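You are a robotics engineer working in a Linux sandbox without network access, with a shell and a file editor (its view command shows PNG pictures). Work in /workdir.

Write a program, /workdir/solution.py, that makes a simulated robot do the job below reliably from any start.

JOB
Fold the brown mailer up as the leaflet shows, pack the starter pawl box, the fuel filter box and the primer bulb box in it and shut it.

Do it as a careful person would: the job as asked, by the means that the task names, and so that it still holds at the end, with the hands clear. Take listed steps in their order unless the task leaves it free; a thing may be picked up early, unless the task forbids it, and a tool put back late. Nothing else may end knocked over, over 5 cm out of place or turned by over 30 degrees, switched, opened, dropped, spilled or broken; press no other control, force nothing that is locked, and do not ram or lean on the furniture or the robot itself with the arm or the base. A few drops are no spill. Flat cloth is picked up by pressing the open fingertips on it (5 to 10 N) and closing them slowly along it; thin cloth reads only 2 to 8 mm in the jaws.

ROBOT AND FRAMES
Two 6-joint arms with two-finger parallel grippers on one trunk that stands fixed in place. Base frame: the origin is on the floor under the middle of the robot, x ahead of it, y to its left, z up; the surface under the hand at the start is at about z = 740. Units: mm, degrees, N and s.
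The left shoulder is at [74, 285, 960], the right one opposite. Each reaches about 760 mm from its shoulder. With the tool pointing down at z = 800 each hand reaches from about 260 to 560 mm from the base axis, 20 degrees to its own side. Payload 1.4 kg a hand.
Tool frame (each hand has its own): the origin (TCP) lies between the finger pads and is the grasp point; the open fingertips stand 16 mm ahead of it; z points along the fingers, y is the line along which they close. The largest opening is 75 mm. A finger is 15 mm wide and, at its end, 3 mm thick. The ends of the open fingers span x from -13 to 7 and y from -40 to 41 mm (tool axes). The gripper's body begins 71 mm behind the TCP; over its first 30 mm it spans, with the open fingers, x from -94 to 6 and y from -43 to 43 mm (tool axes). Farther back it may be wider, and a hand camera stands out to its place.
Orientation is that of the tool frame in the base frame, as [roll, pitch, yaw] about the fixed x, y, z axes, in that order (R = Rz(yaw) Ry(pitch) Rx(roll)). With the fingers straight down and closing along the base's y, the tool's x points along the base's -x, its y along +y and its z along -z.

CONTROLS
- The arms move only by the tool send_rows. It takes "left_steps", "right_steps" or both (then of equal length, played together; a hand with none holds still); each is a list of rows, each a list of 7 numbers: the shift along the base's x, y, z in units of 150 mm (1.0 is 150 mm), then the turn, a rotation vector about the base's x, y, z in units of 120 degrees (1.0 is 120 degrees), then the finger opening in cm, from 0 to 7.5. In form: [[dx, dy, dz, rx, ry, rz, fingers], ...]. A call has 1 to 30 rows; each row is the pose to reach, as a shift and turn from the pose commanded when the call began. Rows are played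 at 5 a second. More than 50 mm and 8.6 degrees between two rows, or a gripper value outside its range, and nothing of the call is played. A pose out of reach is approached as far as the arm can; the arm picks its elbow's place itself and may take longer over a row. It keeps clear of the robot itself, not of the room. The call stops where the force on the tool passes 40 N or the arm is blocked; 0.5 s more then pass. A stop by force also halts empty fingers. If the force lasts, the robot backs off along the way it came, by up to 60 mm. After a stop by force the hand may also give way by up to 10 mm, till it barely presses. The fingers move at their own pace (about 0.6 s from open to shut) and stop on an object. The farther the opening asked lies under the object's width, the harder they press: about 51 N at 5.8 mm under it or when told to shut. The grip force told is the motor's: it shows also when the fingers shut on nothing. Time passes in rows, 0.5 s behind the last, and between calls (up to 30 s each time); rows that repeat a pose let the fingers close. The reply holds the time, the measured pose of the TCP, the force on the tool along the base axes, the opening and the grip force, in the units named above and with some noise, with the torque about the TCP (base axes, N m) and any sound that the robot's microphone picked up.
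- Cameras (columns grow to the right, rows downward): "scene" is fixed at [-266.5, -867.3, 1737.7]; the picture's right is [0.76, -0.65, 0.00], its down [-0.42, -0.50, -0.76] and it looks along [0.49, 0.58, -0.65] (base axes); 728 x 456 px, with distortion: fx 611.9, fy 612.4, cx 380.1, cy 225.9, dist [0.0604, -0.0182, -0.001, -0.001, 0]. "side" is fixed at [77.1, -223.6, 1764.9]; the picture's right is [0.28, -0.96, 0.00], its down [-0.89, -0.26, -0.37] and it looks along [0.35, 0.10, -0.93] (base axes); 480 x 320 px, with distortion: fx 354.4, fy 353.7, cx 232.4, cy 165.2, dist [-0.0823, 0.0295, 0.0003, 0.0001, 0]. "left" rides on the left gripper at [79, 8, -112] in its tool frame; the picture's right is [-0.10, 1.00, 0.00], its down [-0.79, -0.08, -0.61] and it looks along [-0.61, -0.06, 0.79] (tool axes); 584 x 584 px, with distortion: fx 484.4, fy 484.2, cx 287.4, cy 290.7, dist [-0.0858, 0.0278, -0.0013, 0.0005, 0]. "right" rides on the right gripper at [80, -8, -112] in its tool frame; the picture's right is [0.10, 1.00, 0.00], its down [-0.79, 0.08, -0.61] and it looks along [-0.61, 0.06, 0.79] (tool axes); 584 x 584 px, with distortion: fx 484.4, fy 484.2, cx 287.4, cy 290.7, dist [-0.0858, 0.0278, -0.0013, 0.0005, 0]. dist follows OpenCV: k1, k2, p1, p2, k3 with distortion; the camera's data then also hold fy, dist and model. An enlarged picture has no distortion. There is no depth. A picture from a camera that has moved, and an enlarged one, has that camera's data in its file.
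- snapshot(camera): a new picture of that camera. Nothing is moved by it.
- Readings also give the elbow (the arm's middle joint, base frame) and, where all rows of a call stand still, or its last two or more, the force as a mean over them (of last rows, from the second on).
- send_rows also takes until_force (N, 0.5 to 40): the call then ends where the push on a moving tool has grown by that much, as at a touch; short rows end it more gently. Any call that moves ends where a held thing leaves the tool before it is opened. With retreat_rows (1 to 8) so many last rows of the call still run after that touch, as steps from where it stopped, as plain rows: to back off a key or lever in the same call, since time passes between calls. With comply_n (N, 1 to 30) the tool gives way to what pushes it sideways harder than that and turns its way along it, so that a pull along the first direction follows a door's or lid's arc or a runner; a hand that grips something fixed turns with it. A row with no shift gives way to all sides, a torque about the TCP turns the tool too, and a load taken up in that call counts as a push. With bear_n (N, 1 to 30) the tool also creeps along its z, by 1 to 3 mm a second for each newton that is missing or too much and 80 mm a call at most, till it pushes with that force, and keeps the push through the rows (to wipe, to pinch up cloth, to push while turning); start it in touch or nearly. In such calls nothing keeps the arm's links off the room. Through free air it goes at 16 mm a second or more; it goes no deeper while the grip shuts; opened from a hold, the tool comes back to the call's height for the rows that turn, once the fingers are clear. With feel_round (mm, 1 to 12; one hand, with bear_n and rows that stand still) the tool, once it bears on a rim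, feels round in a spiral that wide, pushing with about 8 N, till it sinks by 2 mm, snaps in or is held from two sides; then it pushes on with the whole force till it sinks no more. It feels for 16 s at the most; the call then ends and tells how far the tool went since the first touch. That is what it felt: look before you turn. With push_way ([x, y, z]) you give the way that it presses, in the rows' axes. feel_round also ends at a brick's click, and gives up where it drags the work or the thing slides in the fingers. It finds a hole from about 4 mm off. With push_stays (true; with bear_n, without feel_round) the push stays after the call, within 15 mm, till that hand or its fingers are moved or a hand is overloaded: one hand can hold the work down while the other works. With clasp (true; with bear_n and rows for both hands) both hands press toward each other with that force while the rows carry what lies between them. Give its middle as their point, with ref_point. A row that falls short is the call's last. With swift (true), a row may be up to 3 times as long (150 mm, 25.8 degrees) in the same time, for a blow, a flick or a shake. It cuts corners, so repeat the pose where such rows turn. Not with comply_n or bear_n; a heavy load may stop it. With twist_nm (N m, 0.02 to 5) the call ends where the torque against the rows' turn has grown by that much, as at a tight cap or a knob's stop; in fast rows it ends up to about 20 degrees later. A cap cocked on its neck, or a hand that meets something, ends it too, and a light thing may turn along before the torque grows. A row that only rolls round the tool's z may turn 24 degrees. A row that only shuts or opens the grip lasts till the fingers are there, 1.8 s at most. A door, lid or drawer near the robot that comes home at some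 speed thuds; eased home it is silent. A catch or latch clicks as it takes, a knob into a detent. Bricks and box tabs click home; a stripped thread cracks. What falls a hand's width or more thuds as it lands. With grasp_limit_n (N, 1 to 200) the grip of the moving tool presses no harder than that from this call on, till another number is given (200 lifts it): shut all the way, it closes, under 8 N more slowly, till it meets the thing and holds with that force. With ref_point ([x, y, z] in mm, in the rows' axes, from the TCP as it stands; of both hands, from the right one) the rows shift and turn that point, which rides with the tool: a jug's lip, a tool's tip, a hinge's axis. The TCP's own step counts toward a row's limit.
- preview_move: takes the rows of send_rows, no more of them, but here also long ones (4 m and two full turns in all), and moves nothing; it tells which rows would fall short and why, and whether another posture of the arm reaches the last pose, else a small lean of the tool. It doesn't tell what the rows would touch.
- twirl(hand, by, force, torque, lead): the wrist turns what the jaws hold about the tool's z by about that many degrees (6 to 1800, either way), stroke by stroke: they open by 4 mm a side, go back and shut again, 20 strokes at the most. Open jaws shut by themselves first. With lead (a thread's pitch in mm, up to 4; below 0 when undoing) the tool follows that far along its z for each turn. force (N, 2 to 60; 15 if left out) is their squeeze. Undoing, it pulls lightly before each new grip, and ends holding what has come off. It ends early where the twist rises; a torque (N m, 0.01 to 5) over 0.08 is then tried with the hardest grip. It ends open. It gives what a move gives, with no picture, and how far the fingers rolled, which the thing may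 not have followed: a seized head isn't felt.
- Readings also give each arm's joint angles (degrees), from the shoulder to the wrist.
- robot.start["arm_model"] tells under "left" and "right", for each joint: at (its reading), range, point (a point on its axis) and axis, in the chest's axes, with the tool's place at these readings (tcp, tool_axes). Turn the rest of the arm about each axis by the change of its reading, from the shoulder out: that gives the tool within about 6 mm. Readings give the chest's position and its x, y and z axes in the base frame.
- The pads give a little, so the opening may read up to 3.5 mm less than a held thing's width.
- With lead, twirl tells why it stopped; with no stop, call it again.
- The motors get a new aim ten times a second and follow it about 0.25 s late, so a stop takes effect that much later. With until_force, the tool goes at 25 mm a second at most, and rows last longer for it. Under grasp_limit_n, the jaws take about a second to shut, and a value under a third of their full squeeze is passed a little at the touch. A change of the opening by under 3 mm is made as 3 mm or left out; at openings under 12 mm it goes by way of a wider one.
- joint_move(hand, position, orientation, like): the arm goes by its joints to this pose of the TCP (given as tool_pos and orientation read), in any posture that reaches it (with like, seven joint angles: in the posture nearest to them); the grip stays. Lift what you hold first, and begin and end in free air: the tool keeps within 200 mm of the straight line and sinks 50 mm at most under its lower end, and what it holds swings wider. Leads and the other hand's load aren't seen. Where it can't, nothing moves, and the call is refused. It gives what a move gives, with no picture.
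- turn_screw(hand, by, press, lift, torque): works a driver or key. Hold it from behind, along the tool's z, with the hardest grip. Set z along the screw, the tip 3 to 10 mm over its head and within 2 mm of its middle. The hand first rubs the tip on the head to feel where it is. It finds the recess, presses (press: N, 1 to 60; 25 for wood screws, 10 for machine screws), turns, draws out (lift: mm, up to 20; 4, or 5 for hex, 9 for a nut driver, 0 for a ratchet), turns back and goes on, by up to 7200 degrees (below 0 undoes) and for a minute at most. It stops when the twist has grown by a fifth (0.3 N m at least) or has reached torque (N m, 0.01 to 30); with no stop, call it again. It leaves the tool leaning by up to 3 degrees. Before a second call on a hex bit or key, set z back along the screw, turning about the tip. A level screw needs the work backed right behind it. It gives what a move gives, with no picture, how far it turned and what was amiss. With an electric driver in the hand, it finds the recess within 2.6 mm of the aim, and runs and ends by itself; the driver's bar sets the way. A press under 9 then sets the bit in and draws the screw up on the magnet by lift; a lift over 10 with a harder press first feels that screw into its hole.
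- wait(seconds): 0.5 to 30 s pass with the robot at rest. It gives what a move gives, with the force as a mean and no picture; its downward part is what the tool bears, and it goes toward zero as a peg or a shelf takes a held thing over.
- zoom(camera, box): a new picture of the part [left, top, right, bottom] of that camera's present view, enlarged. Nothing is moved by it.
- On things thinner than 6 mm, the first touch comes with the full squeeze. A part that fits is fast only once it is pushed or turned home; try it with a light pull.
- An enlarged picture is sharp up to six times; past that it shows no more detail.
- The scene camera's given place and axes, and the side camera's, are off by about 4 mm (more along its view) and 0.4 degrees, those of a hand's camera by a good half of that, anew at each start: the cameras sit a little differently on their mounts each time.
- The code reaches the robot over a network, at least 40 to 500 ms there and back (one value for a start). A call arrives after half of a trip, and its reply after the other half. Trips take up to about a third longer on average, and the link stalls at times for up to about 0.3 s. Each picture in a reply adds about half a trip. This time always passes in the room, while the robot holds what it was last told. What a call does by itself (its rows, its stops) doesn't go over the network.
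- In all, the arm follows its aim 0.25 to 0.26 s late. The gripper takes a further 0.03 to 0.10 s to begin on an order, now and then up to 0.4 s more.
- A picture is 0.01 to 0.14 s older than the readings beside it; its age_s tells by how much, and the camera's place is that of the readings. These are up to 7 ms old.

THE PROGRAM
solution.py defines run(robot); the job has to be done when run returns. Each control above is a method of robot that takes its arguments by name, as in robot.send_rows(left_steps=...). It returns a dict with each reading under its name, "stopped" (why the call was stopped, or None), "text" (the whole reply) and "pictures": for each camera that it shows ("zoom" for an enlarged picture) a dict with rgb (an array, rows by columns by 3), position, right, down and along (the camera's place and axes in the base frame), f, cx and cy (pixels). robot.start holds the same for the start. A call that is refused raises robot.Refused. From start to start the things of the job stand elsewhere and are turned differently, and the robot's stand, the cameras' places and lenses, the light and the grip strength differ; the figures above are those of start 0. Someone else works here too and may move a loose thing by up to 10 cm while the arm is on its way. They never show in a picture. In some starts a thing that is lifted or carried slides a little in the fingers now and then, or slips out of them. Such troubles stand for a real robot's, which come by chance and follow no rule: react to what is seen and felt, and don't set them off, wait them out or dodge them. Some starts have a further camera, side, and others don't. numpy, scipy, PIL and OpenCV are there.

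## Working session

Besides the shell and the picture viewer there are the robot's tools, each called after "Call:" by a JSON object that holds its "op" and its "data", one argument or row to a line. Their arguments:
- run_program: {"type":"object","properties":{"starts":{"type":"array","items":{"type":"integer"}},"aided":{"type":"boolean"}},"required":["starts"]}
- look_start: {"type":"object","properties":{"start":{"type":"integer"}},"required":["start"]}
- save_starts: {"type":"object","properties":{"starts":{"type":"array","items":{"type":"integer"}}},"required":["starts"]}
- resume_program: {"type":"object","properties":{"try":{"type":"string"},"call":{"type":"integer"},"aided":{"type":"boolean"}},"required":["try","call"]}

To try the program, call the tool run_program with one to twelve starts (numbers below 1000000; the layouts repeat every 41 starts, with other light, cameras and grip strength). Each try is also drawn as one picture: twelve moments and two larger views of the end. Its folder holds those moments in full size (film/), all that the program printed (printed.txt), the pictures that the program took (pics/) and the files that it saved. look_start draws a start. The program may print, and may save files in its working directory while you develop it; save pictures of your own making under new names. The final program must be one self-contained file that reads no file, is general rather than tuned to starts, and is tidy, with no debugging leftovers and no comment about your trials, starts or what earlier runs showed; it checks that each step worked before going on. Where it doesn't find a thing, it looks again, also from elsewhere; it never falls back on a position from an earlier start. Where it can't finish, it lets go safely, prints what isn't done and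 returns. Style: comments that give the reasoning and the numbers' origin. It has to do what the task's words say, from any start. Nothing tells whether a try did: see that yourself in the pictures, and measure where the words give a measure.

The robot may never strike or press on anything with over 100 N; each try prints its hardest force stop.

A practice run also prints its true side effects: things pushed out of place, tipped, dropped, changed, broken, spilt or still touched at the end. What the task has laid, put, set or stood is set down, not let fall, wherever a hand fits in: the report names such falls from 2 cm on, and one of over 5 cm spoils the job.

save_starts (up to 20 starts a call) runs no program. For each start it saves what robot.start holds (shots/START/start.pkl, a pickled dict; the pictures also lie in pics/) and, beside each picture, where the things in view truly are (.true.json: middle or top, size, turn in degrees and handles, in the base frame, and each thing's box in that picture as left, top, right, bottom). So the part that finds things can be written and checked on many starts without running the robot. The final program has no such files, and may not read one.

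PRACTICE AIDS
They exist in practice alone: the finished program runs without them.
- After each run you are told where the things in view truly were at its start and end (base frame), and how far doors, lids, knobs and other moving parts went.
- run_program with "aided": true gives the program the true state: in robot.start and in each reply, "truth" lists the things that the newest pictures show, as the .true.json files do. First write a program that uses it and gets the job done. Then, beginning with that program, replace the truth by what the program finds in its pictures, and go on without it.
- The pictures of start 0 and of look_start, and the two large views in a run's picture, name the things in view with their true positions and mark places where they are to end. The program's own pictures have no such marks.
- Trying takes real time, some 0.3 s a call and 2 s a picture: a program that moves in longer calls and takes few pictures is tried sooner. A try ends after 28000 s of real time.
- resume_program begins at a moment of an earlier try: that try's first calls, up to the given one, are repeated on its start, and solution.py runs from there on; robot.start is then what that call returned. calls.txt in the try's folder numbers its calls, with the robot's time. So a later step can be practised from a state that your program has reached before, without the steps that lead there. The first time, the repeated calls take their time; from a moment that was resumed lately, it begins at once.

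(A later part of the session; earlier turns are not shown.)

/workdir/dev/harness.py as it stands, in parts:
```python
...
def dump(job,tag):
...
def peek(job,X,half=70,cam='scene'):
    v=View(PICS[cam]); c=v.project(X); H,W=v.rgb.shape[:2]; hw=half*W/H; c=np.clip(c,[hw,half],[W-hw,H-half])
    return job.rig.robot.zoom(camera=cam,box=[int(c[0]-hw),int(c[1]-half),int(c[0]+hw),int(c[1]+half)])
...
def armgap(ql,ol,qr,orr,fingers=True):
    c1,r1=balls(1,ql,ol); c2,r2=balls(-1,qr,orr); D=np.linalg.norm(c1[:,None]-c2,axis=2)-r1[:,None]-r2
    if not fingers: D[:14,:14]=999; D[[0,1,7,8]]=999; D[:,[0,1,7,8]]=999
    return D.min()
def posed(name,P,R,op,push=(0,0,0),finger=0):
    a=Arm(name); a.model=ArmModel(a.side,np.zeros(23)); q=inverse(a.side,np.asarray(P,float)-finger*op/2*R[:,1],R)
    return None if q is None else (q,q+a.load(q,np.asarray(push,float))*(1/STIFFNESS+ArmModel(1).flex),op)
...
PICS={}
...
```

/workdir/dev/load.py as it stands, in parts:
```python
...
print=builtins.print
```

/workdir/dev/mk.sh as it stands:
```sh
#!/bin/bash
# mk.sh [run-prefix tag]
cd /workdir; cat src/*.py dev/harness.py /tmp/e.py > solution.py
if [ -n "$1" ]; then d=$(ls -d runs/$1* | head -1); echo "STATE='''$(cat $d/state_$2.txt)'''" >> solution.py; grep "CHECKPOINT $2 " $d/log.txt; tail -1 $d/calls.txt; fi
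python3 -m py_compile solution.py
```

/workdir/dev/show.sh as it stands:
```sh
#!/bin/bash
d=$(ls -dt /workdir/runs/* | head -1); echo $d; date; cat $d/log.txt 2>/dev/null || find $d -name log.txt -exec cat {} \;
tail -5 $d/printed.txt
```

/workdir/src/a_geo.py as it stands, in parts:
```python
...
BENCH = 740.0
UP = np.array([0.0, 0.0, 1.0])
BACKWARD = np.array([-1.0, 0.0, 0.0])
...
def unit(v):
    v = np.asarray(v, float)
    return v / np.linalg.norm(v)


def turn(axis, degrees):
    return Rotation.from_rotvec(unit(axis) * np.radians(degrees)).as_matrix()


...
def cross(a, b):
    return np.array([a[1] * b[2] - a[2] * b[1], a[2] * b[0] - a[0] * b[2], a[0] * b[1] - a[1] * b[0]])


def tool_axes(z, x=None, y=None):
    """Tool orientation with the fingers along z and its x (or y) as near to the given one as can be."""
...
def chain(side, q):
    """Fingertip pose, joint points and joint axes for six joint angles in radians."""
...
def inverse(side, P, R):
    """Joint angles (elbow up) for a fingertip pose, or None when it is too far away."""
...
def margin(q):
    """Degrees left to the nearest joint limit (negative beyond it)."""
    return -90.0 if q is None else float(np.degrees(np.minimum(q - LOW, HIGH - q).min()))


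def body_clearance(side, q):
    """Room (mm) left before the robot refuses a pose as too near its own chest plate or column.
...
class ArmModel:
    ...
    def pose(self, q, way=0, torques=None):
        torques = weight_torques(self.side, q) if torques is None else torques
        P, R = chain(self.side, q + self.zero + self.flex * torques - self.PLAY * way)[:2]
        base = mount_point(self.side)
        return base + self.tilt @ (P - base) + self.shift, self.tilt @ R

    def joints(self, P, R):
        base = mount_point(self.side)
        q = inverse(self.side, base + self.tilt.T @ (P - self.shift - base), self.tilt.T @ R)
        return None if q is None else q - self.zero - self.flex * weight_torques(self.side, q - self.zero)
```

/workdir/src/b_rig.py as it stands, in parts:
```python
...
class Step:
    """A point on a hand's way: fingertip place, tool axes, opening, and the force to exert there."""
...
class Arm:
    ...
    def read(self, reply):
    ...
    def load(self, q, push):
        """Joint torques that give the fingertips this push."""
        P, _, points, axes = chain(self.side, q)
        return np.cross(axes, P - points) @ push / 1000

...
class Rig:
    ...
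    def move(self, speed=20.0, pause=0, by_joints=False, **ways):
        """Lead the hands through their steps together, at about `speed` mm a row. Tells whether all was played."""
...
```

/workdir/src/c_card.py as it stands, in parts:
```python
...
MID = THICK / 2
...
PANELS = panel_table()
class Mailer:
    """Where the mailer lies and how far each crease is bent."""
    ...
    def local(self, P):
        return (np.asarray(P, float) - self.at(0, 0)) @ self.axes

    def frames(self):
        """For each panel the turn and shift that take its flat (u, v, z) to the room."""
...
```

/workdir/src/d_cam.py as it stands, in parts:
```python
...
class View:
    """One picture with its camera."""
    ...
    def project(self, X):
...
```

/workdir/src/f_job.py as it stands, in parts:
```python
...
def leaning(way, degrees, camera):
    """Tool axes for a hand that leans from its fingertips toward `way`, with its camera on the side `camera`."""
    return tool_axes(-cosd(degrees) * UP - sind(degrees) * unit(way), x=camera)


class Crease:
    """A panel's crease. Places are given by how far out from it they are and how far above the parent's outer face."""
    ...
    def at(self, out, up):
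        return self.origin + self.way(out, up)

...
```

```bash
cd /workdir; dev/show.sh | cut -c1-220
```

```text
/workdir/runs/041_start2
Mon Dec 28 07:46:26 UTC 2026
edge r [-38.1 253.1   3.8] miss [2.3 1.2 1.4] F[-0.1 -5.5 -4.4] o70 M[372, -56, 741] 165.0 t0 F=65.1 RO=0.5 RFe=-7.4 LFe=-7.4 LBe=0.5
crack 5 5 r230.0 r [-38.5 252.   22.8] miss [ 1.9  0.8 -0.1] F[ 0.1 -5.3  1.1] o70 M[372, -56, 741] 165.0 t0 F=65.0 B=2.7 L=2.9 RO=0.5 RFe=-7.4 LFe=-7.4 LBe=0.5
crack 10 10 r230.2 r [-38.1 249.7  42.6] miss [ 2.3  1.1 -0.1] F[ 0.1 -5.5  1.4] o70 M[372, -56, 741] 165.0 t0 F=65.0 B=5.2 L=5.8 T=1.4 RO=0.5 RFe=-7.4 LFe=-7.4 LBe=0.5
crack 15 15 r229.9 r [-37.7 244.9  62.9] miss [2.7 0.5 0.7] F[ 0.  -5.5  1. ] o70 M[372, -56, 741] 165.0 t0 F=65.0 B=7.6 L=9.2 T=3.1 RO=0.5 RFe=-7.4 LFe=-7.4 LBe=0.5
crack 20 20 r229.5 r [-37.6 239.   80.8] miss [ 2.8  0.6 -0.4] F[ 0.  -5.4  0.9] o70 M[372, -56, 741] 165.0 t0 F=65.0 B=10.3 L=11.4 T=4.1 RO=0.5 RFe=-7.4 LFe=-7.4 LBe=0.5
crack 25 25 r228.3 r [-37.1 230.8  98.5] miss [ 3.4 -0.1 -1.2] F[-0.  -5.2  1.5] o70 M[372, -56, 741] 165.0 t0 F=65.0 B=12.5 L=14.8 T=5.7 RO=0.5 RFe=-7.4 LFe=-7.4 LBe=0.5
crack 30 30 r226.6 r [-36.8 220.2 115.5] miss [ 3.6 -1.5 -2. ] F[-0.1 -4.8  1.4] o70 M[372, -56, 741] 165.0 t0 F=65.0 B=12.6 L=21.4 T=5.9 RO=0.5 RFe=-7.4 LFe=-7.4 LBe=0.5
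a r [-48.9 303.3  12.7] miss [1.1 0.8 0.7] F[ 0.1 -1.5 -1.2] o0 M[372, -56, 741] 165.0 t0 F=65.0 L=3.9 RO=0.5 RFe=-7.4 LFe=-7.4
[ 0.8 -1.5  0.5]
r244 r [-49.  303.4   3. ] miss [1.  2.9 1. ] F[-0.5 -2.1 -3. ] o0 M[372, -56, 741] 165.0 t0 F=65.0 L=3.9 RO=0.5 RFe=-7.4 LFe=-7.4
[ 0.6 -2.6  3.8] [0.08, 0.02, 0.02] [-36.2  50.1 106.7  46.5  44.9 -40.8]
r236 r [-50.2 300.5   3. ] miss [-0.2  8.   1. ] F[-0.1 -4.4 -5.1] o0 M[372, -56, 741] 165.0 t0 F=65.0 L=3.9 RO=0.5 RFe=-7.4 LFe=-7.4
[-0.7 -5.4  3.1] [0.0, 0.0, 0.05] [-35.6  49.1 107.8  44.5  44.8 -38.8]
r228 r [-52.2 295.6   2.9] miss [-2.2 11.1  0.9] F[-0.1 -5.2 -5.7] o0 M[372, -56, 741] 165.0 t0 F=65.0 L=3.9 RO=0.5 RFe=-7.4 LFe=-7.4
[-1.8 -6.1  4.1] [-0.02, 0.02, 0.04] [-34.4  48.3 108.7  42.7  44.6 -37.1]
r220 r [-54.  288.8   2.6] miss [-4.  12.3  0.6] F[-0.  -5.5 -5.7] o0 M[372, -56, 741] 165.0 t0 F=65.0 L=3.9 RO=0.5 RFe=-7.4 LFe=-7.4
[-0.2 -6.8  4.8] [0.0, 0.05, 0.05] [-33.2  47.5 109.9  40.5  45.  -35.3]
r212 r [-55.8 281.6   2.4] miss [-5.8 13.1  0.4] F[ 0.  -5.7 -5.8] o0 M[372, -56, 741] 165.0 t0 F=65.0 L=3.9 RO=0.5 RFe=-7.4 LFe=-7.4
[-1.  -6.   3.4] [-0.05, 0.03, 0.04] [-31.9  46.9 110.9  38.4  45.3 -33.4]
r203 r [-55.6 279.1   2.5] miss [-5.6 19.6  0.5] F[ 0.1 -9.8 -9.4] o0 M[372, -56, 741] 165.0 t0 F=65.0 L=4.0 RO=0.5 RFe=-7.4 LFe=-7.4
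[ -3.  -10.2   5.9] [0.15, 0.0, -0.02] [-31.4  46.  112.2  36.6  45.2 -31.7]
CHECKPOINT under clock 184.9 calls 20
sweep 203 8 M200 lag 11.4 at 5 r [-55.4 278.6  16.1] miss [-5.4 20.4 -8.7] F[ 0.5 -8.3 -2.9] o0 M[372, -56, 741] 165.0 t0 F=65.0 L=8.9 RO=0.5 RFe=-7.4 LFe=-7.4
sweep 203 18 M630 lag -5.5 at 20 r [-54.8 251.   65.2] miss [-4.8 -0.1  5.8] F[ 0.6 -2.7 -0.1] o0 M[372, -56, 741] 165.0 t0 F=65.0 B=9.4 L=16.6 T=3.0 RO=0.5 RFe=-7.4 LFe=-7.4
sweep 203 30 M464 lag -4.2 at 31 r [-53.7 232.7 102.2] miss [-3.7 -2.1  3.6] F[ 0.5 -1.   0.9] o0 M[372, -56, 741] 165.0 t0 F=65.0 B=17.6 L=19.6 T=3.5 RO=0.5 RFe=-7.4 LFe=-7.4
sweep 200 45 M352 lag -2.4 at 46 r [-51.7 200.3 141.6] miss [-1.7 -1.2  2.2] F[ 0.4 -1.4  0.2] o0 M[372, -56, 741] 165.0 t0 F=65.0 B=29.8 L=21.0 T=3.9 RO=0.5 RFe=-7.4 LFe=-7.4
sweep 195 60 M289 lag -1.7 at 61 r [-49.2 157.2 169.5] miss [ 0.8 -1.1  1.6] F[-0.2 -1.6 -0.1] o0 M[372, -56, 741] 165.0 t0 F=65.0 B=44.8 L=21.0 T=3.9 RO=0.5 RFe=-7.4 LFe=-7.4
sweep 180 75 M238 lag 0.3 at 75 r [-49.9 108.6 175.5] miss [0.1 0.7 1.4] F[-0.2 -2.4 -1.4] o0 M[372, -56, 741] 165.0 t0 F=65.0 B=60.2 L=20.3 T=2.7 RO=0.5 RFe=-7.4 LFe=-7.4
sweep 140 85 M248 lag -0.8 at 85 r [-50.   73.1 142.9] miss [-0.  -0.6  2.3] F[-0.1 -2.6 -1.5] o0 M[372, -56, 741] 165.0 t0 F=65.0 B=73.6 L=18.0 T=1.5 RO=0.5 RFe=-7.4 LFe=-7.4
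sweep 100 90 M222 lag -0.9 at 90 r [-49.8  60.6 104.8] miss [ 0.2 -0.9  3.3] F[-0.6 -2.8 -1.3] o0 M[372, -56, 741] 165.0 t0 F=65.0 B=82.2 L=15.1 T=1.5 RFe=-7.4 LFe=-7.4 Rw=1.1
sweep 70 95 M198 lag -0.6 at 95 r [-51.8  54.6  74. ] miss [-1.8 -0.8  2.3] F[ 0.1 -2.8 -0.5] o0 M[372, -56, 741] 165.0 t0 F=65.0 B=90.1 L=11.4 T=1.5 RO=0.5 RFe=-7.4 LFe=-7.4
sweep 48 100 M186 lag -1.0 at 101 r [-50.   52.   49.7] miss [ 0.  -1.1  0.1] F[-0.6 -0.9  1.8] o0 M[372, -56, 741] 165.0 t0 F=65.0 B=94.7 L=9.0 T=1.4 RO=0.5 RFe=-7.4 LFe=-7.4
sweep 48 112 M166 lag 0.5 at 111 r [-51.5  45.6  43.1] miss [-1.5  2.4 -4.7] F[-0.2 -1.9  0.7] o0 M[372, -56, 741] 165.0 t0 F=65.0 B=102.8 L=9.0 RO=0.5 RFe=-7.4 LFe=-7.4
sweep 48 124 M181 lag 0.4 at 123 r [-50.8  37.9  38.7] miss [-0.8  4.1 -5.4] F[ 0.1 -4.9 -1.2] o0 M[372, -56, 741] 165.0 t0 F=65.0 B=115.0 L=5.7 RFe=-7.4 LFe=-7.4
sweep 48 135 M193 lag 2.5 at 132 r [-50.1  32.9  35.7] miss [-0.1  6.8 -3.3] F[ 0.7 -6.9 -2.8] o0 M[372, -56, 741] 165.0 t0 F=65.0 B=123.0 L=-4.6 T=-1.8 RFe=-7.4 LFe=-7.4
sweep 48 144 M241 lag 5.0 at 137 r [-49.9  29.4  33.5] miss [ 0.1  8.8 -0.2] F[ -0.3 -10.1  -5.3] o0 M[372, -56, 741] 165.0 t0 F=65.0 B=128.5 L=-12.2 T=-1.8 RFe=-7.4 LFe=-7.4
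sweep 48 150 M314 lag 8.3 at 139 r [-49.1  28.   33.3] miss [ 0.9 10.6  3.5] F[ -0.7 -12.9  -8. ] o0 M[372, -56, 741] 165.0 t0 F=65.0 B=130.3 L=-15.7 T=-1.4 RFe=-7.4 LFe=-7.4
sweep 48 152 M418 lag 9.5 at 139 r [-48.7  27.3  33.4] miss [ 1.3 10.8  4.9] F[ -1.  -14.4 -10. ] o0 M[373, -56, 741] 165.0 t0 F=65.0 B=130.8 L=-16.5 T=-1.4 RFe=-7.4 LFe=-7.4
released l [-30.5 -18.6   4.7] miss [-2.5  1.9 -0.3] F[  0.2   1.  -16.1] o4 r [-49.1 166.4  58. ] miss [ 0.9 -0.1 -2. ] F[0.3 0.7 0.4] o0 M[373, -56, 741] 165.0 t0 F=64.9 B=70.0 L=-3.0 T=-1.4 RFe=-7.4 LFe=-7.4
end M[373, -56, 741] 165.0 t0 F=64.9 B=70.0 L=-3.0 T=-1.4 RFe=-7.4 LFe=-7.4
CHECKPOINT walls clock 215.9 calls 41
```

```bash
cd /workdir; cat dev/load.py; cat dev/mont.py; cat > /tmp/t.py <<'E'
exec(open('/workdir/dev/load.py').read())
import builtins
# right hand shown to left camera
for name,P,R in (('left',[420,60,BENCH+250],tool_axes([0,-1,-.75],x=[0,0,1])),('left',[420,60,BENCH+250],tool_axes([0.0,-1,.6],x=[0,0,1])),('left',[400,70,BENCH+250],tool_axes([-.6,-.79,0],x=[-1,0,0])),
   ('right',[420,-130,BENCH+170],tool_axes([0,0,-1],x=[-1,0,0])),('right',[420,-130,BENCH+170],tool_axes([0,0,-1],x=[0,-1,0])),('right',[420,-130,BENCH+170],tool_axes([0,0,-1],x=[-.6,-1,0])),('right',[420,-130,BENCH+170],tool_axes([0,0,-1],x=[-.2,1,0]))):
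    s=1 if name=='left' else -1; q=inverse(s,np.array(P,float),R); builtins.print(name,margin(q),None if q is None else np.degrees(q).round(),(P+R@[80,0,-128]).round(),(R@[-.61,0,.79]).round(2))
E
python3 /tmp/t.py
```

```text
import glob,os,builtins
exec(compile(''.join(open(_f).read() for _f in sorted(glob.glob('/workdir/src/*.py'))+['/workdir/dev/harness.py']),'all','exec'))
print=builtins.print
import sys,glob,cv2,numpy as np,os
# usage: mont.py run cols width [pattern|indices]
run=sys.argv[1]
if run=='last': run=sorted(glob.glob('/workdir/runs/*'),key=os.path.getmtime)[-1]
else: run=sorted(glob.glob(f'/workdir/runs/{run}*'))[0]
cols=int(sys.argv[2]); W=int(sys.argv[3])
fs=sorted(glob.glob(run+'/pics/*.png'))
fs=[f for f in fs if not os.path.basename(f).startswith('000')]
for a in sys.argv[4:]:
    if a=='film': fs=sorted(glob.glob(run+'/film/*.png'))
    elif ':' in a: fs=fs[slice(*[int(x) if x else None for x in a.split(':')])]
    elif a[0].isdigit(): fs=[fs[int(x)] for x in a.split(',') if x]
    else: fs=[f for f in fs if any(x in os.path.basename(f) for x in a.split(','))]
ims=[]
for f in fs:
    im=cv2.imread(f); im=cv2.resize(im,(W,int(im.shape[0]*W/im.shape[1])),interpolation=cv2.INTER_AREA)
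    cv2.putText(im,os.path.basename(f)[:-4],(3,14),0,0.5,(0,255,255),1); ims.append(im)
rows=[]
for i in range(0,len(ims),cols):
    r=ims[i:i+cols]; H=max(x.shape[0] for x in r)
    r=[np.pad(x,((0,H-x.shape[0]),(0,0),(0,0))) for x in r]+[np.zeros((H,W,3),np.uint8)]*(cols-len(r))
    rows.append(np.hstack(r))
cv2.imwrite('/tmp/m.png',np.vstack(rows)); print(run,len(ims))
left 10.583165637983328 [ -11.   19.  101.   46.  -52. -107.] [ 420.  114. 1131.] [ 0.  -0.3 -1. ]
left -64.3064640605 [ -16.   74.  104. -152.  -55.  120.] [420. 211. 993.] [ 0.  -1.  -0.1]
left -90.0 None [414. 220. 990.] [ 0. -1.  0.]
right 11.51579609608134 [23. 39. 65. 76.  0. 23.] [ 340. -130. 1038.] [ 0.6  0.  -0.8]
right 14.727242962212912 [ 31.  34.  73.  73.   0. -59.] [ 420. -210. 1038.] [ 0.   0.6 -0.8]
right 12.04498133273111 [ 28.  38.  66.  76.   0. -31.] [ 379. -199. 1038.] [ 0.3  0.5 -0.8]
right 18.409758489266213 [19. 27. 84. 70.  0. 98.] [ 404.  -52. 1038.] [ 0.1 -0.6 -0.8]
```

```bash
cd /workdir; cat > /tmp/e.py <<'E'
def experiment(robot,j,g,m):
    v=View(PICS['scene']); P=np.array([500,-560,BENCH+230.]); d=unit(P-v.C); z=unit(cross(d,UP)); c=P-80*z
    d=unit(c-v.C); z=unit(cross(d,UP)); out=[]
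    for tag,R in (('-x',tool_axes(z,x=-d)),('y',tool_axes(z,y=d)),('-y',tool_axes(z,y=-d)),('d',tool_axes(z,x=-d+cross(z,d)))):
        q=g.arms['right'].model.joints(P,R); print(tag,margin(q))
        if margin(q)<2: continue
        for op in (0,75):
            g.move(right=Step(P,R,op),by_joints=True,speed=35,pause=3)
            p=peek(j,c+R@[-30,0,0],52)['pictures']['zoom']; out.append((tag,op,p,g.arms['right'].pose()))
    pickle.dump(out,open('hand.pkl','wb'))
E
dev/mk.sh 016 cal
```

```text
CHECKPOINT cal clock 90.5 calls 39
39 91.0 s snapshot
```

Call:
{"op": "resume_program", "data": {
  "try": "016_start2",
  "call": 38,
  "aided": false
}}

```text
start 2: the program ran to its end; ended at 100 s after 5 calls; force stops 0; side effects: none; picture: runs/042_start2/film.png
truly, at the start (base frame, mm): brown mailer middle [376.0, -56.0, 741.0], turned 164.0 degrees; starter pawl box middle [261.0, 216.0, 751.0], turned 105.0 degrees; brown mailer inside top [375.0, -60.0, 743.0], turned 164.0 degrees; fuel filter box middle [390.0, 234.0, 752.0], turned -103.0 degrees; primer bulb box middle [212.0, -384.0, 750.0], turned -133.0 degrees; brown mailer right front ear middle [285.0, 60.0, 741.0], turned to -0.0 degrees (shut 90.0, open 0.0); brown mailer back wall middle [352.0, -141.0, 741.0], turned to -0.0 degrees (shut 90.0, open 0.0); brown mailer lid middle [328.0, -224.0, 741.0], turned to -0.0 degrees (shut 90.0, open 0.0); brown mailer right back ear middle [237.0, -106.0, 741.0], turned to 0.0 degrees (shut 90.0, open 0.0); brown mailer right lid wing middle [222.0, -194.0, 741.0], turned to 0.0 degrees (shut 90.0, open 0.0); brown mailer front wall middle [400.0, 28.0, 741.0], turned to 0.0 degrees (shut 90.0, open 0.0); brown mailer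 right outer wall middle [251.0, -20.0, 741.0], turned to -0.0 degrees (shut 90.0, open 0.0); brown mailer tuck flap middle [305.0, -303.0, 741.0], turned to -0.0 degrees (shut 90.0, open 0.0); brown mailer right wall top middle [217.0, -11.0, 741.0], turned to 0.0 degrees (shut 90.0, open 0.0); brown mailer right inner wall middle [185.0, -1.0, 741.0], turned to 0.0 degrees (shut 90.0, open 0.0); brown mailer left lid wing middle [434.0, -255.0, 741.0], turned to 0.0 degrees (shut 90.0, open 0.0)
truly, at the end (base frame, mm): brown mailer middle [376.0, -56.0, 741.0], turned 164.0 degrees; starter pawl box middle [261.0, 216.0, 751.0], turned 105.0 degrees; brown mailer inside top [375.0, -60.0, 743.0], turned 164.0 degrees; fuel filter box middle [390.0, 234.0, 752.0], turned -103.0 degrees; primer bulb box middle [212.0, -384.0, 750.0], turned -133.0 degrees; brown mailer left lid wing middle [434.0, -255.0, 741.0], turned to 0.0 degrees (shut 90.0, open 0.0); brown mailer tuck flap middle [305.0, -303.0, 741.0], turned to -0.0 degrees (shut 90.0, open 0.0); brown mailer right front ear middle [285.0, 60.0, 741.0], turned to -0.0 degrees (shut 90.0, open 0.0); brown mailer lid middle [328.0, -224.0, 741.0], turned to -0.0 degrees (shut 90.0, open 0.0); brown mailer left back ear middle [467.0, -173.0, 741.0], turned to 0.0 degrees (shut 90.0, open 0.0)
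truly, parts that move: brown mailer right front ear turns from 90 (shut) to 0 (open) degrees: -0 at the start, -0 to -0 on the way, -0 at the end; brown mailer back wall turns from 90 (shut) to 0 (open) degrees: -0 at the start, -0 to -0 on the way, -0 at the end; brown mailer lid turns from 90 (shut) to 0 (open) degrees: -0 at the start, -0 to -0 on the way, -0 at the end; brown mailer right back ear turns from 90 (shut) to 0 (open) degrees: 0 at the start, 0 to 0 on the way, 0 at the end; brown mailer right lid wing turns from 90 (shut) to 0 (open) degrees: 0 at the start, 0 to 0 on the way, 0 at the end; brown mailer front wall turns from 90 (shut) to 0 (open) degrees: 0 at the start, 0 to 0 on the way, 0 at the end; brown mailer right outer wall turns from 90 (shut) to 0 (open) degrees: -0 at the start, -0 to -0 on the way, -0 at the end; brown mailer tuck flap turns from 90 (shut) to 0 (open) degrees: -0 at the start, -0 to -0 on the way, -0 at the end
```

```bash
cd /workdir; dev/show.sh | cut -c1-220; cat > /tmp/t.py <<'E'
exec(open('/workdir/dev/load.py').read())
d=sorted(glob.glob('/workdir/runs/*'))[-1]; ims=[]
for tag,op,p,(P,R) in pickle.load(open(d+'/hand.pkl','rb')):
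    v=View(p); a=1 if tag=='-x' else 0
    if tag=='d': continue
    g1,g2=np.meshgrid(np.arange(-130,110,.5) if a==0 else np.arange(-120,120,.5),np.arange(-230,20,.5))
    X=np.zeros(g1.shape+(3,)); X[...,a]=g1; X[...,2]=g2
    if a==1: X[...,0]=-20
    uv=v.project(P+X@R.T).astype(np.float32); im=cv2.remap(v.rgb,uv[...,0],uv[...,1],cv2.INTER_CUBIC)
    im=(255*(im/255.)**.5).astype(np.uint8)[...,::-1].copy()
    for t in range(-120,120,20):
        x=int((t-g1[0,0])*2); cv2.line(im,(x,0),(x,8),(0,0,255),1); cv2.putText(im,str(t),(x-10,20),0,.3,(0,0,255),1)
        for z in range(-220,20,20): cv2.circle(im,(x,(z+230)*2),1,(0,0,255),-1)
    for z in range(-220,20,20): cv2.putText(im,str(z),(0,(z+230)*2),0,.35,(0,0,255),1)
    cv2.putText(im,f'{tag} {op}',(400,490),0,.5,(255,0,0),1); ims.append(im)
cv2.imwrite('/tmp/m.png',np.vstack([np.hstack(ims[i:i+2]) for i in range(0,len(ims),2)]))
E
python3 /tmp/t.py
```

```text
/workdir/runs/042_start2
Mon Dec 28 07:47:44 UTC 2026
-x -19.706006123029304
y 20.30929833500894
-y -14.169643124830586
d -59.23017210171762
```

View /tmp/m.png

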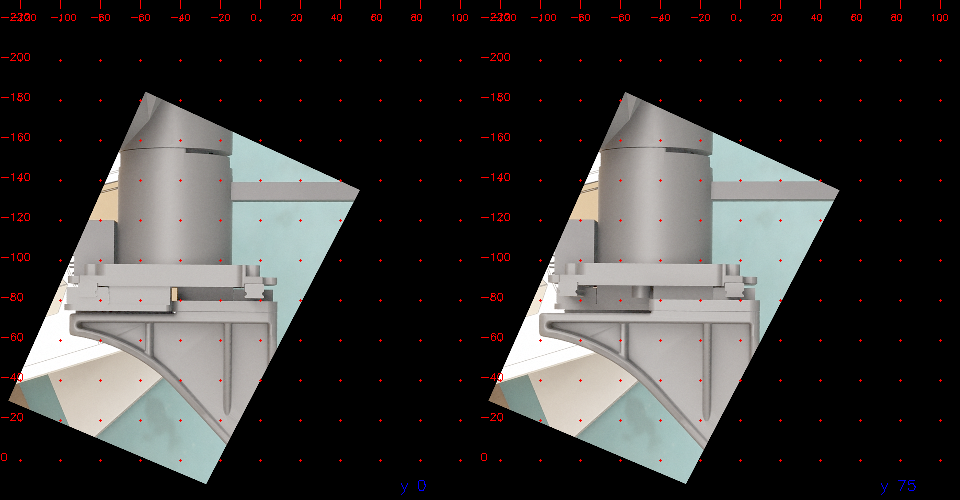

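```bash
cd /workdir; cat > /tmp/e.py <<'E'
def experiment(robot,j,g,m):
    v=View(PICS['scene']); c=np.array([450,-500,BENCH+230.]); d=unit(c-v.C); z0=unit(cross(d,UP)); out=[]
    for tag,s in (('-x',-1),('+x',1)):
        best=max([(margin(g.arms['right'].model.joints(c+80*(turn(d,a)@z0),tool_axes(turn(d,a)@z0,x=s*d))),a) for a in range(0,360,10) if (turn(d,a)@z0)[0]>-.3]); print(tag,best)
        if best[0]<2: continue
        z=turn(d,best[1])@z0; R=tool_axes(z,x=s*d); P=c+80*z
        for op in (0,75):
            g.move(right=Step(P,R,op),by_joints=True,speed=35,pause=3)
            p=peek(j,c+R@[-30,0,10],62)['pictures']['zoom']; out.append((tag,op,p,g.arms['right'].pose()))
    pickle.dump(out,open('hand.pkl','wb'))
E
dev/mk.sh 016 cal
```

```text
CHECKPOINT cal clock 90.5 calls 39
39 91.0 s snapshot
```

Call:
{"op": "resume_program", "data": {
  "try": "016_start2",
  "call": 38,
  "aided": false
}}

```text
start 2: the program ran to its end; ended at 112 s after 10 calls; force stops 0; side effects: none; picture: runs/043_start2/film.png
truly, at the start (base frame, mm): brown mailer middle [376.0, -56.0, 741.0], turned 164.0 degrees; starter pawl box middle [261.0, 216.0, 751.0], turned 105.0 degrees; brown mailer inside top [375.0, -60.0, 743.0], turned 164.0 degrees; fuel filter box middle [390.0, 234.0, 752.0], turned -103.0 degrees; primer bulb box middle [212.0, -384.0, 750.0], turned -133.0 degrees; brown mailer right front ear middle [285.0, 60.0, 741.0], turned to -0.0 degrees (shut 90.0, open 0.0); brown mailer back wall middle [352.0, -141.0, 741.0], turned to -0.0 degrees (shut 90.0, open 0.0); brown mailer lid middle [328.0, -224.0, 741.0], turned to -0.0 degrees (shut 90.0, open 0.0); brown mailer right back ear middle [237.0, -106.0, 741.0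], turned to 0.0 degrees (shut 90.0, open 0.0); brown mailer right lid wing middle [222.0, -194.0, 741.0], turned to 0.0 degrees (shut 90.0, open 0.0); brown mailer front wall middle [400.0, 28.0, 741.0], turned to 0.0 degrees (shut 90.0, open 0.0); brown mailer right outer wall middle [251.0, -20.0, 741.0], turned to -0.0 degrees (shut 90.0, open 0.0); brown mailer tuck flap middle [305.0, -303.0, 741.0], turned to -0.0 degrees (shut 90.0, open 0.0); brown mailer right wall top middle [217.0, -11.0, 741.0], turned to 0.0 degrees (shut 90.0, open 0.0); brown mailer right inner wall middle [185.0, -1.0, 741.0], turned to 0.0 degrees (shut 90.0, open 0.0); brown mailer left lid wing middle [434.0, -255.0, 741.0], turned to 0.0 degrees (shut 90.0, open 0.0)
truly, at the end (base frame, mm): brown mailer middle [376.0, -56.0, 741.0], turned 164.0 degrees; starter pawl box middle [261.0, 216.0, 751.0], turned 105.0 degrees; brown mailer inside top [375.0, -60.0, 743.0], turned 164.0 degrees; fuel filter box middle [390.0, 234.0, 752.0], turned -103.0 degrees; primer bulb box middle [212.0, -384.0, 750.0], turned -133.0 degrees; brown mailer tuck flap middle [305.0, -303.0, 741.0], turned to -0.0 degrees (shut 90.0, open 0.0); brown mailer left lid wing middle [434.0, -255.0, 741.0], turned to 0.0 degrees (shut 90.0, open 0.0); brown mailer lid middle [328.0, -224.0, 741.0], turned to -0.0 degrees (shut 90.0, open 0.0); brown mailer right front ear middle [285.0, 60.0, 741.0], turned to -0.0 degrees (shut 90.0, open 0.0); brown mailer left back ear middle [467.0, -173.0, 741.0], turned to 0.0 degrees (shut 90.0, open 0.0)
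truly, parts that move: brown mailer right front ear turns from 90 (shut) to 0 (open) degrees: -0 at the start, -0 to -0 on the way, -0 at the end; brown mailer back wall turns from 90 (shut) to 0 (open) degrees: -0 at the start, -0 to -0 on the way, -0 at the end; brown mailer lid turns from 90 (shut) to 0 (open) degrees: -0 at the start, -0 to -0 on the way, -0 at the end; brown mailer right back ear turns from 90 (shut) to 0 (open) degrees: 0 at the start, 0 to 0 on the way, 0 at the end; brown mailer right lid wing turns from 90 (shut) to 0 (open) degrees: 0 at the start, 0 to 0 on the way, 0 at the end; brown mailer front wall turns from 90 (shut) to 0 (open) degrees: 0 at the start, 0 to 0 on the way, 0 at the end; brown mailer right outer wall turns from 90 (shut) to 0 (open) degrees: -0 at the start, -0 to -0 on the way, -0 at the end; brown mailer tuck flap turns from 90 (shut) to 0 (open) degrees: -0 at the start, -0 to -0 on the way, -0 at the end
```

```bash
cd /workdir; dev/show.sh | cut -c1-220; sed -i "s/a=1 if tag=='-x' else 0/a=1 if tag[1:]=='x' else 0/; s/X\[...,0\]=-20/X[...,0]=-40/" /tmp/t.py; python3 /tmp/t.py
```

```text
/workdir/runs/043_start2
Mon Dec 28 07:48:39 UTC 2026
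-x (26.306013048339562, 60)
+x (38.96129345723433, 20)
```

View /tmp/m.png

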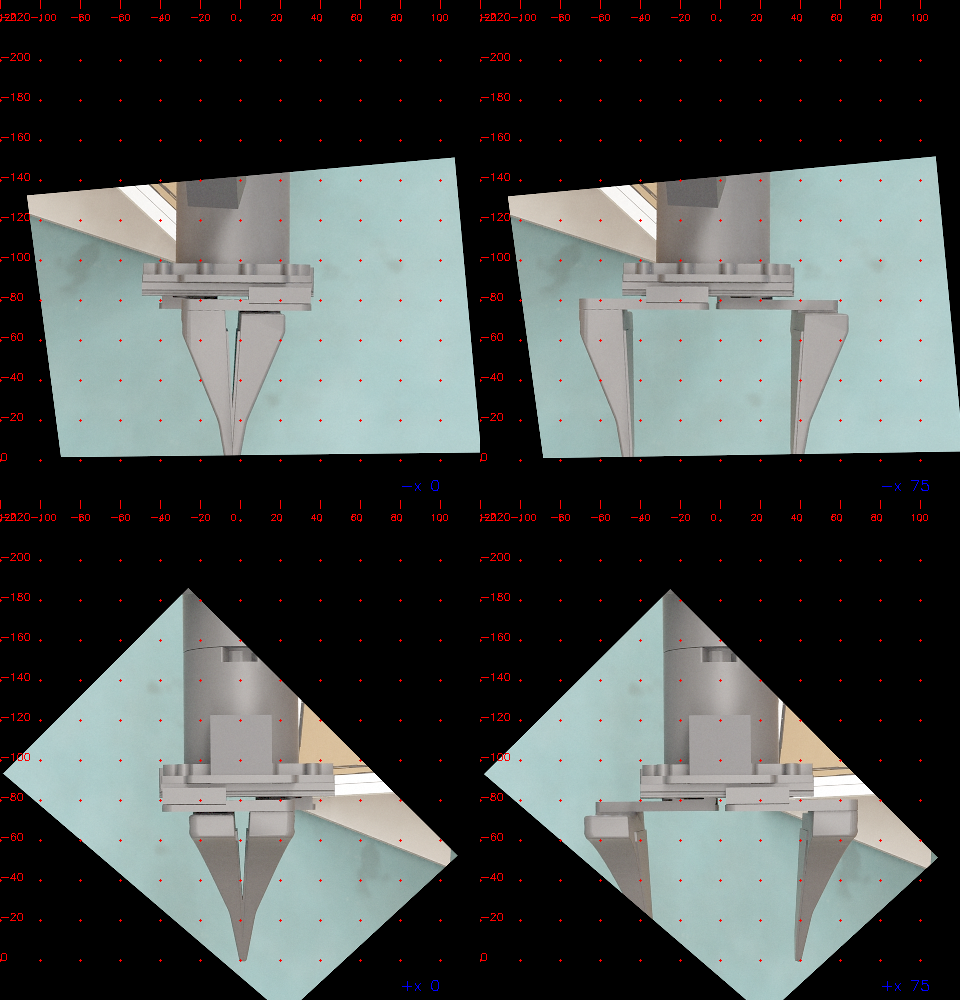

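```bash
cd /workdir; cat > dev/clear.py <<'E'
exec(open('/workdir/dev/load.py').read())
def _box(x,y,z,d=5):
    g=np.stack(np.meshgrid(*[np.linspace(a,b,max(2,int(abs(b-a)/d)+1)) for a,b in (x,y,z)],indexing='ij'),-1)
    m=np.zeros(g.shape[:3],bool); m[[0,-1]]=1; m[:,[0,-1]]=1; m[:,:,[0,-1]]=1; return g[m]
def _cyl(a,b,r):
    a,b=np.array(a,float),np.array(b,float); w=unit(b-a); e=unit(cross(w,[.3,.5,.8])); f=cross(w,e); t=np.radians(np.arange(0,360,15))
    ring=np.cos(t)[:,None]*e+np.sin(t)[:,None]*f
    return np.vstack([p+r*ring for p in np.linspace(a,b,int(np.linalg.norm(b-a)/6)+2)]+[p+k*r*ring for p in(a,b) for k in(0,.35,.7)])
def _finger():
    out=[]
    for z in np.arange(0,73.1,2):
        lo=np.interp(z,[0,21,40,51,59,63,73],[-6,-23,-41,-56,-76,-96,-96]); th=np.interp(z,[0,20,60,73],[3,6.5,25,26])
        out.append(_box((lo,7),(0,th),(-z,-z),4))
    return np.vstack(out)
FG=_finger()
def hand_points(side,op):
    parts={'f+':FG+[0,op/2,0],'f-':(FG+[0,op/2,0])*[1,-1,1],'rack':_box((-96,8),(-max(40,op/2+26),max(40,op/2+26)),(-86,-74)),'rail':_box((-94,7),(-43,43),(-98,-84)),
      'motor':np.vstack([_cyl((-44,0,-98),(-44,0,-212),29),_box((-95,-73),(-15,15),(-122,-98))]),'cam':np.vstack([_box((73,99),(8*side-13,8*side+13),(-150,-124)),_cyl((-15,0,-135),(80,8*side,-135),5)])}
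    return parts
def arm_points(name,P,R,op):
    side=1 if name=='left' else -1; q=inverse(side,np.asarray(P,float),R); parts={k:P+v@R.T for k,v in hand_points(side,op).items()}
    if q is not None:
        _,_,p,a=chain(side,q); parts['j5']=_cyl(p[4],p[4]+100*a[4],31); parts['link']=np.vstack([_cyl(p[3],p[4],33),_cyl(p[3]-45*a[3],p[3]+45*a[3],36)]); parts['fore']=_cyl(p[2],p[3],36)
    return q,parts
def _poly_dist(poly,X):
    poly=np.array(poly,float); a=poly; b=np.roll(poly,-1,0); d=X[:,None]-a; e=b-a
    t=np.clip((d*e).sum(2)/np.maximum((e*e).sum(1),1e-9),0,1); dist=np.linalg.norm(d-t[...,None]*e,axis=2).min(1)
    c=((a[:,1]>X[:,None,1])!=(b[:,1]>X[:,None,1]))&(X[:,None,0]<a[:,0]+(X[:,None,1]-a[:,1])*e[:,0]/np.where(e[:,1]==0,1e-9,e[:,1]))
    return np.where(c.sum(1)%2==1,0,dist)
def clear(name,P,R,op,m,limit=12,finger=0,skip=(),push=(0,0,0)):
    P=np.asarray(P,float)-finger*op/2*R[:,1]; side=1 if name=='left' else -1
    q,parts=arm_points(name,P,R,op); out=[]
    names=np.concatenate([[k]*len(v) for k,v in parts.items()]); X=np.vstack(list(parts.values()))
    for n,(Rp,t) in m.frames().items():
        if n in skip: continue
        L=(X-t)@Rp; near=abs(L[:,2]-MID)<limit+2
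        if not near.any(): continue
        d=np.hypot(_poly_dist(PANELS[n][3],L[near,:2]),np.maximum(abs(L[near,2]-MID)-MID,0)); i=d.argmin()
        if d[i]<limit:
            T=(X[near][d<d[i]+.7]-P)@R; out.append(f"{n}:{d[i]:.0f}({names[near][i]} x{T[:,0].mean():.0f} z{T[:,2].max():.0f}..{T[:,2].min():.0f})")
    far=np.linalg.norm(X-P,axis=1)>40+op/2; low=X[far,2].min()-BENCH
    if low<limit: out.append(f"bench:{low:.0f}")
    if q is None: return 'UNREACH '+' '.join(out)
    c=posed(name,P,R,op,push)[1]
    return f"m{margin(q):.0f}/{margin(c):.0f} b{body_clearance(side,c):.0f} "+' '.join(out)
def between(l,r):
    A=np.vstack(list(arm_points('left',*l[:3])[1].values())); B=np.vstack(list(arm_points('right',*r[:3])[1].values()))
    a,b=posed('left',*l),posed('right',*r)
    return f"arms {cKDTree(A).query(B)[0].min():.0f} cmd {armgap(a[1],a[2],b[1],b[2],False):.0f}" if a and b else 'unreach'
E
cat > /tmp/t.py <<'E'
exec(open('/workdir/dev/clear.py').read())
m=Mailer(372,-56,165,dict(front=80,frontearL=-7,frontearR=-7)); m0=Mailer(376,-56,164); c=Crease(m0,'front',-28)
print(clear('left',m0.at(-30.7,-18.1,4.8),leaning(c.out,15,BACKWARD),4,m))
for t in(0,5): print(clear('left',m0.at(-30.7,-22,4.8),leaning(c.out,t,BACKWARD),4,m),'|',clear('left',m0.at(-30.7,-22,4.8),turn(c.out,10)@leaning(c.out,t,BACKWARD),4,m),'|',clear('left',m0.at(-30.7,-22,4.8),turn(c.out,-10)@leaning(c.out,t,BACKWARD),4,m))
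print('pose A')
m=Mailer(400,0,-90,dict(front=80,back=80,lid=0))
for lean in (10,20,25):
  for v in(-30,-20): print('holder',lean,v,clear('left',m.at(-55,v,4),leaning(BACKWARD,lean,BACKWARD),4,m,push=(0,0,-15)))
for ear in ('frontearR','backearR'):
  c=Crease(m,ear); print(ear,m.local(c.origin),c.out@m.axes,c.up@m.axes,c.along@m.axes)
E
python3 /tmp/t.py
```

```text
m34/34 b157 floor:0(f+ x-2 z0..-0) front:0(f+ x-44 z-46..-70) frontearL:0(f+ x-78 z-56..-68)
m15/15 b149 floor:2(f+ x0 z0..0) front:0(f+ x-69 z-56..-58) frontearL:1(f+ x-70 z-56..-58) | UNREACH floor:1(f- x-6 z0..-0) front:1(f+ x-59 z-56..-68) frontearL:0(f+ x-77 z-56..-68) | m42/42 b124 floor:0(f+ x7 z0..-0) front:5(f+ x-60 z-52..-54)
m24/24 b152 floor:1(f+ x-0 z0..-0) front:0(f+ x-57 z-52..-62) frontearL:0(f+ x-72 z-56..-60) | UNREACH floor:0(f+ x-6 z0..-0) front:0(f+ x-51 z-50..-70) frontearL:0(f+ x-75 z-54..-72) | m46/46 b127 floor:0(f+ x6 z0..-0) front:0(f+ x-61 z-54..-54) frontearL:9(f+ x-74 z-58..-58)
pose A
holder 10 -30 m57/57 b63 floor:0(f+ x5 z0..-0) tuck:10(j5 x-139 z-162..-168)
holder 10 -20 m56/56 b72 floor:0(f+ x5 z0..-0) lid:6(f+ x-97 z-64..-153) tuck:0(j5 x-141 z-162..-176) wingL:8(f+ x-96 z-64..-66)
holder 20 -30 m61/58 b33 floor:0(f+ x6 z-0..-2) front:6(f- x7 z-64..-70) frontearL:9(rack x8 z-74..-74)
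holder 20 -20 m63/61 b42 floor:0(f+ x6 z-0..-2)
holder 25 -30 m56/53 b19 floor:0(f+ x6 z0..-2) front:1(f- x7 z-66..-70) frontearL:6(rack x8 z-74..-74)
holder 25 -20 m58/55 b29 floor:0(f+ x6 z0..-2) front:8(rack x8 z-74..-74) frontearL:9(rack x8 z-74..-74)
frontearR [ 94.9 -48.2 -54.4] [1. 0. 0.] [0.  1.  0.2] [ 0.   0.2 -1. ]
backearR [ 94.9  48.2 -54.4] [1. 0. 0.] [ 0.  -1.   0.2] [0.  0.2 1. ]
```

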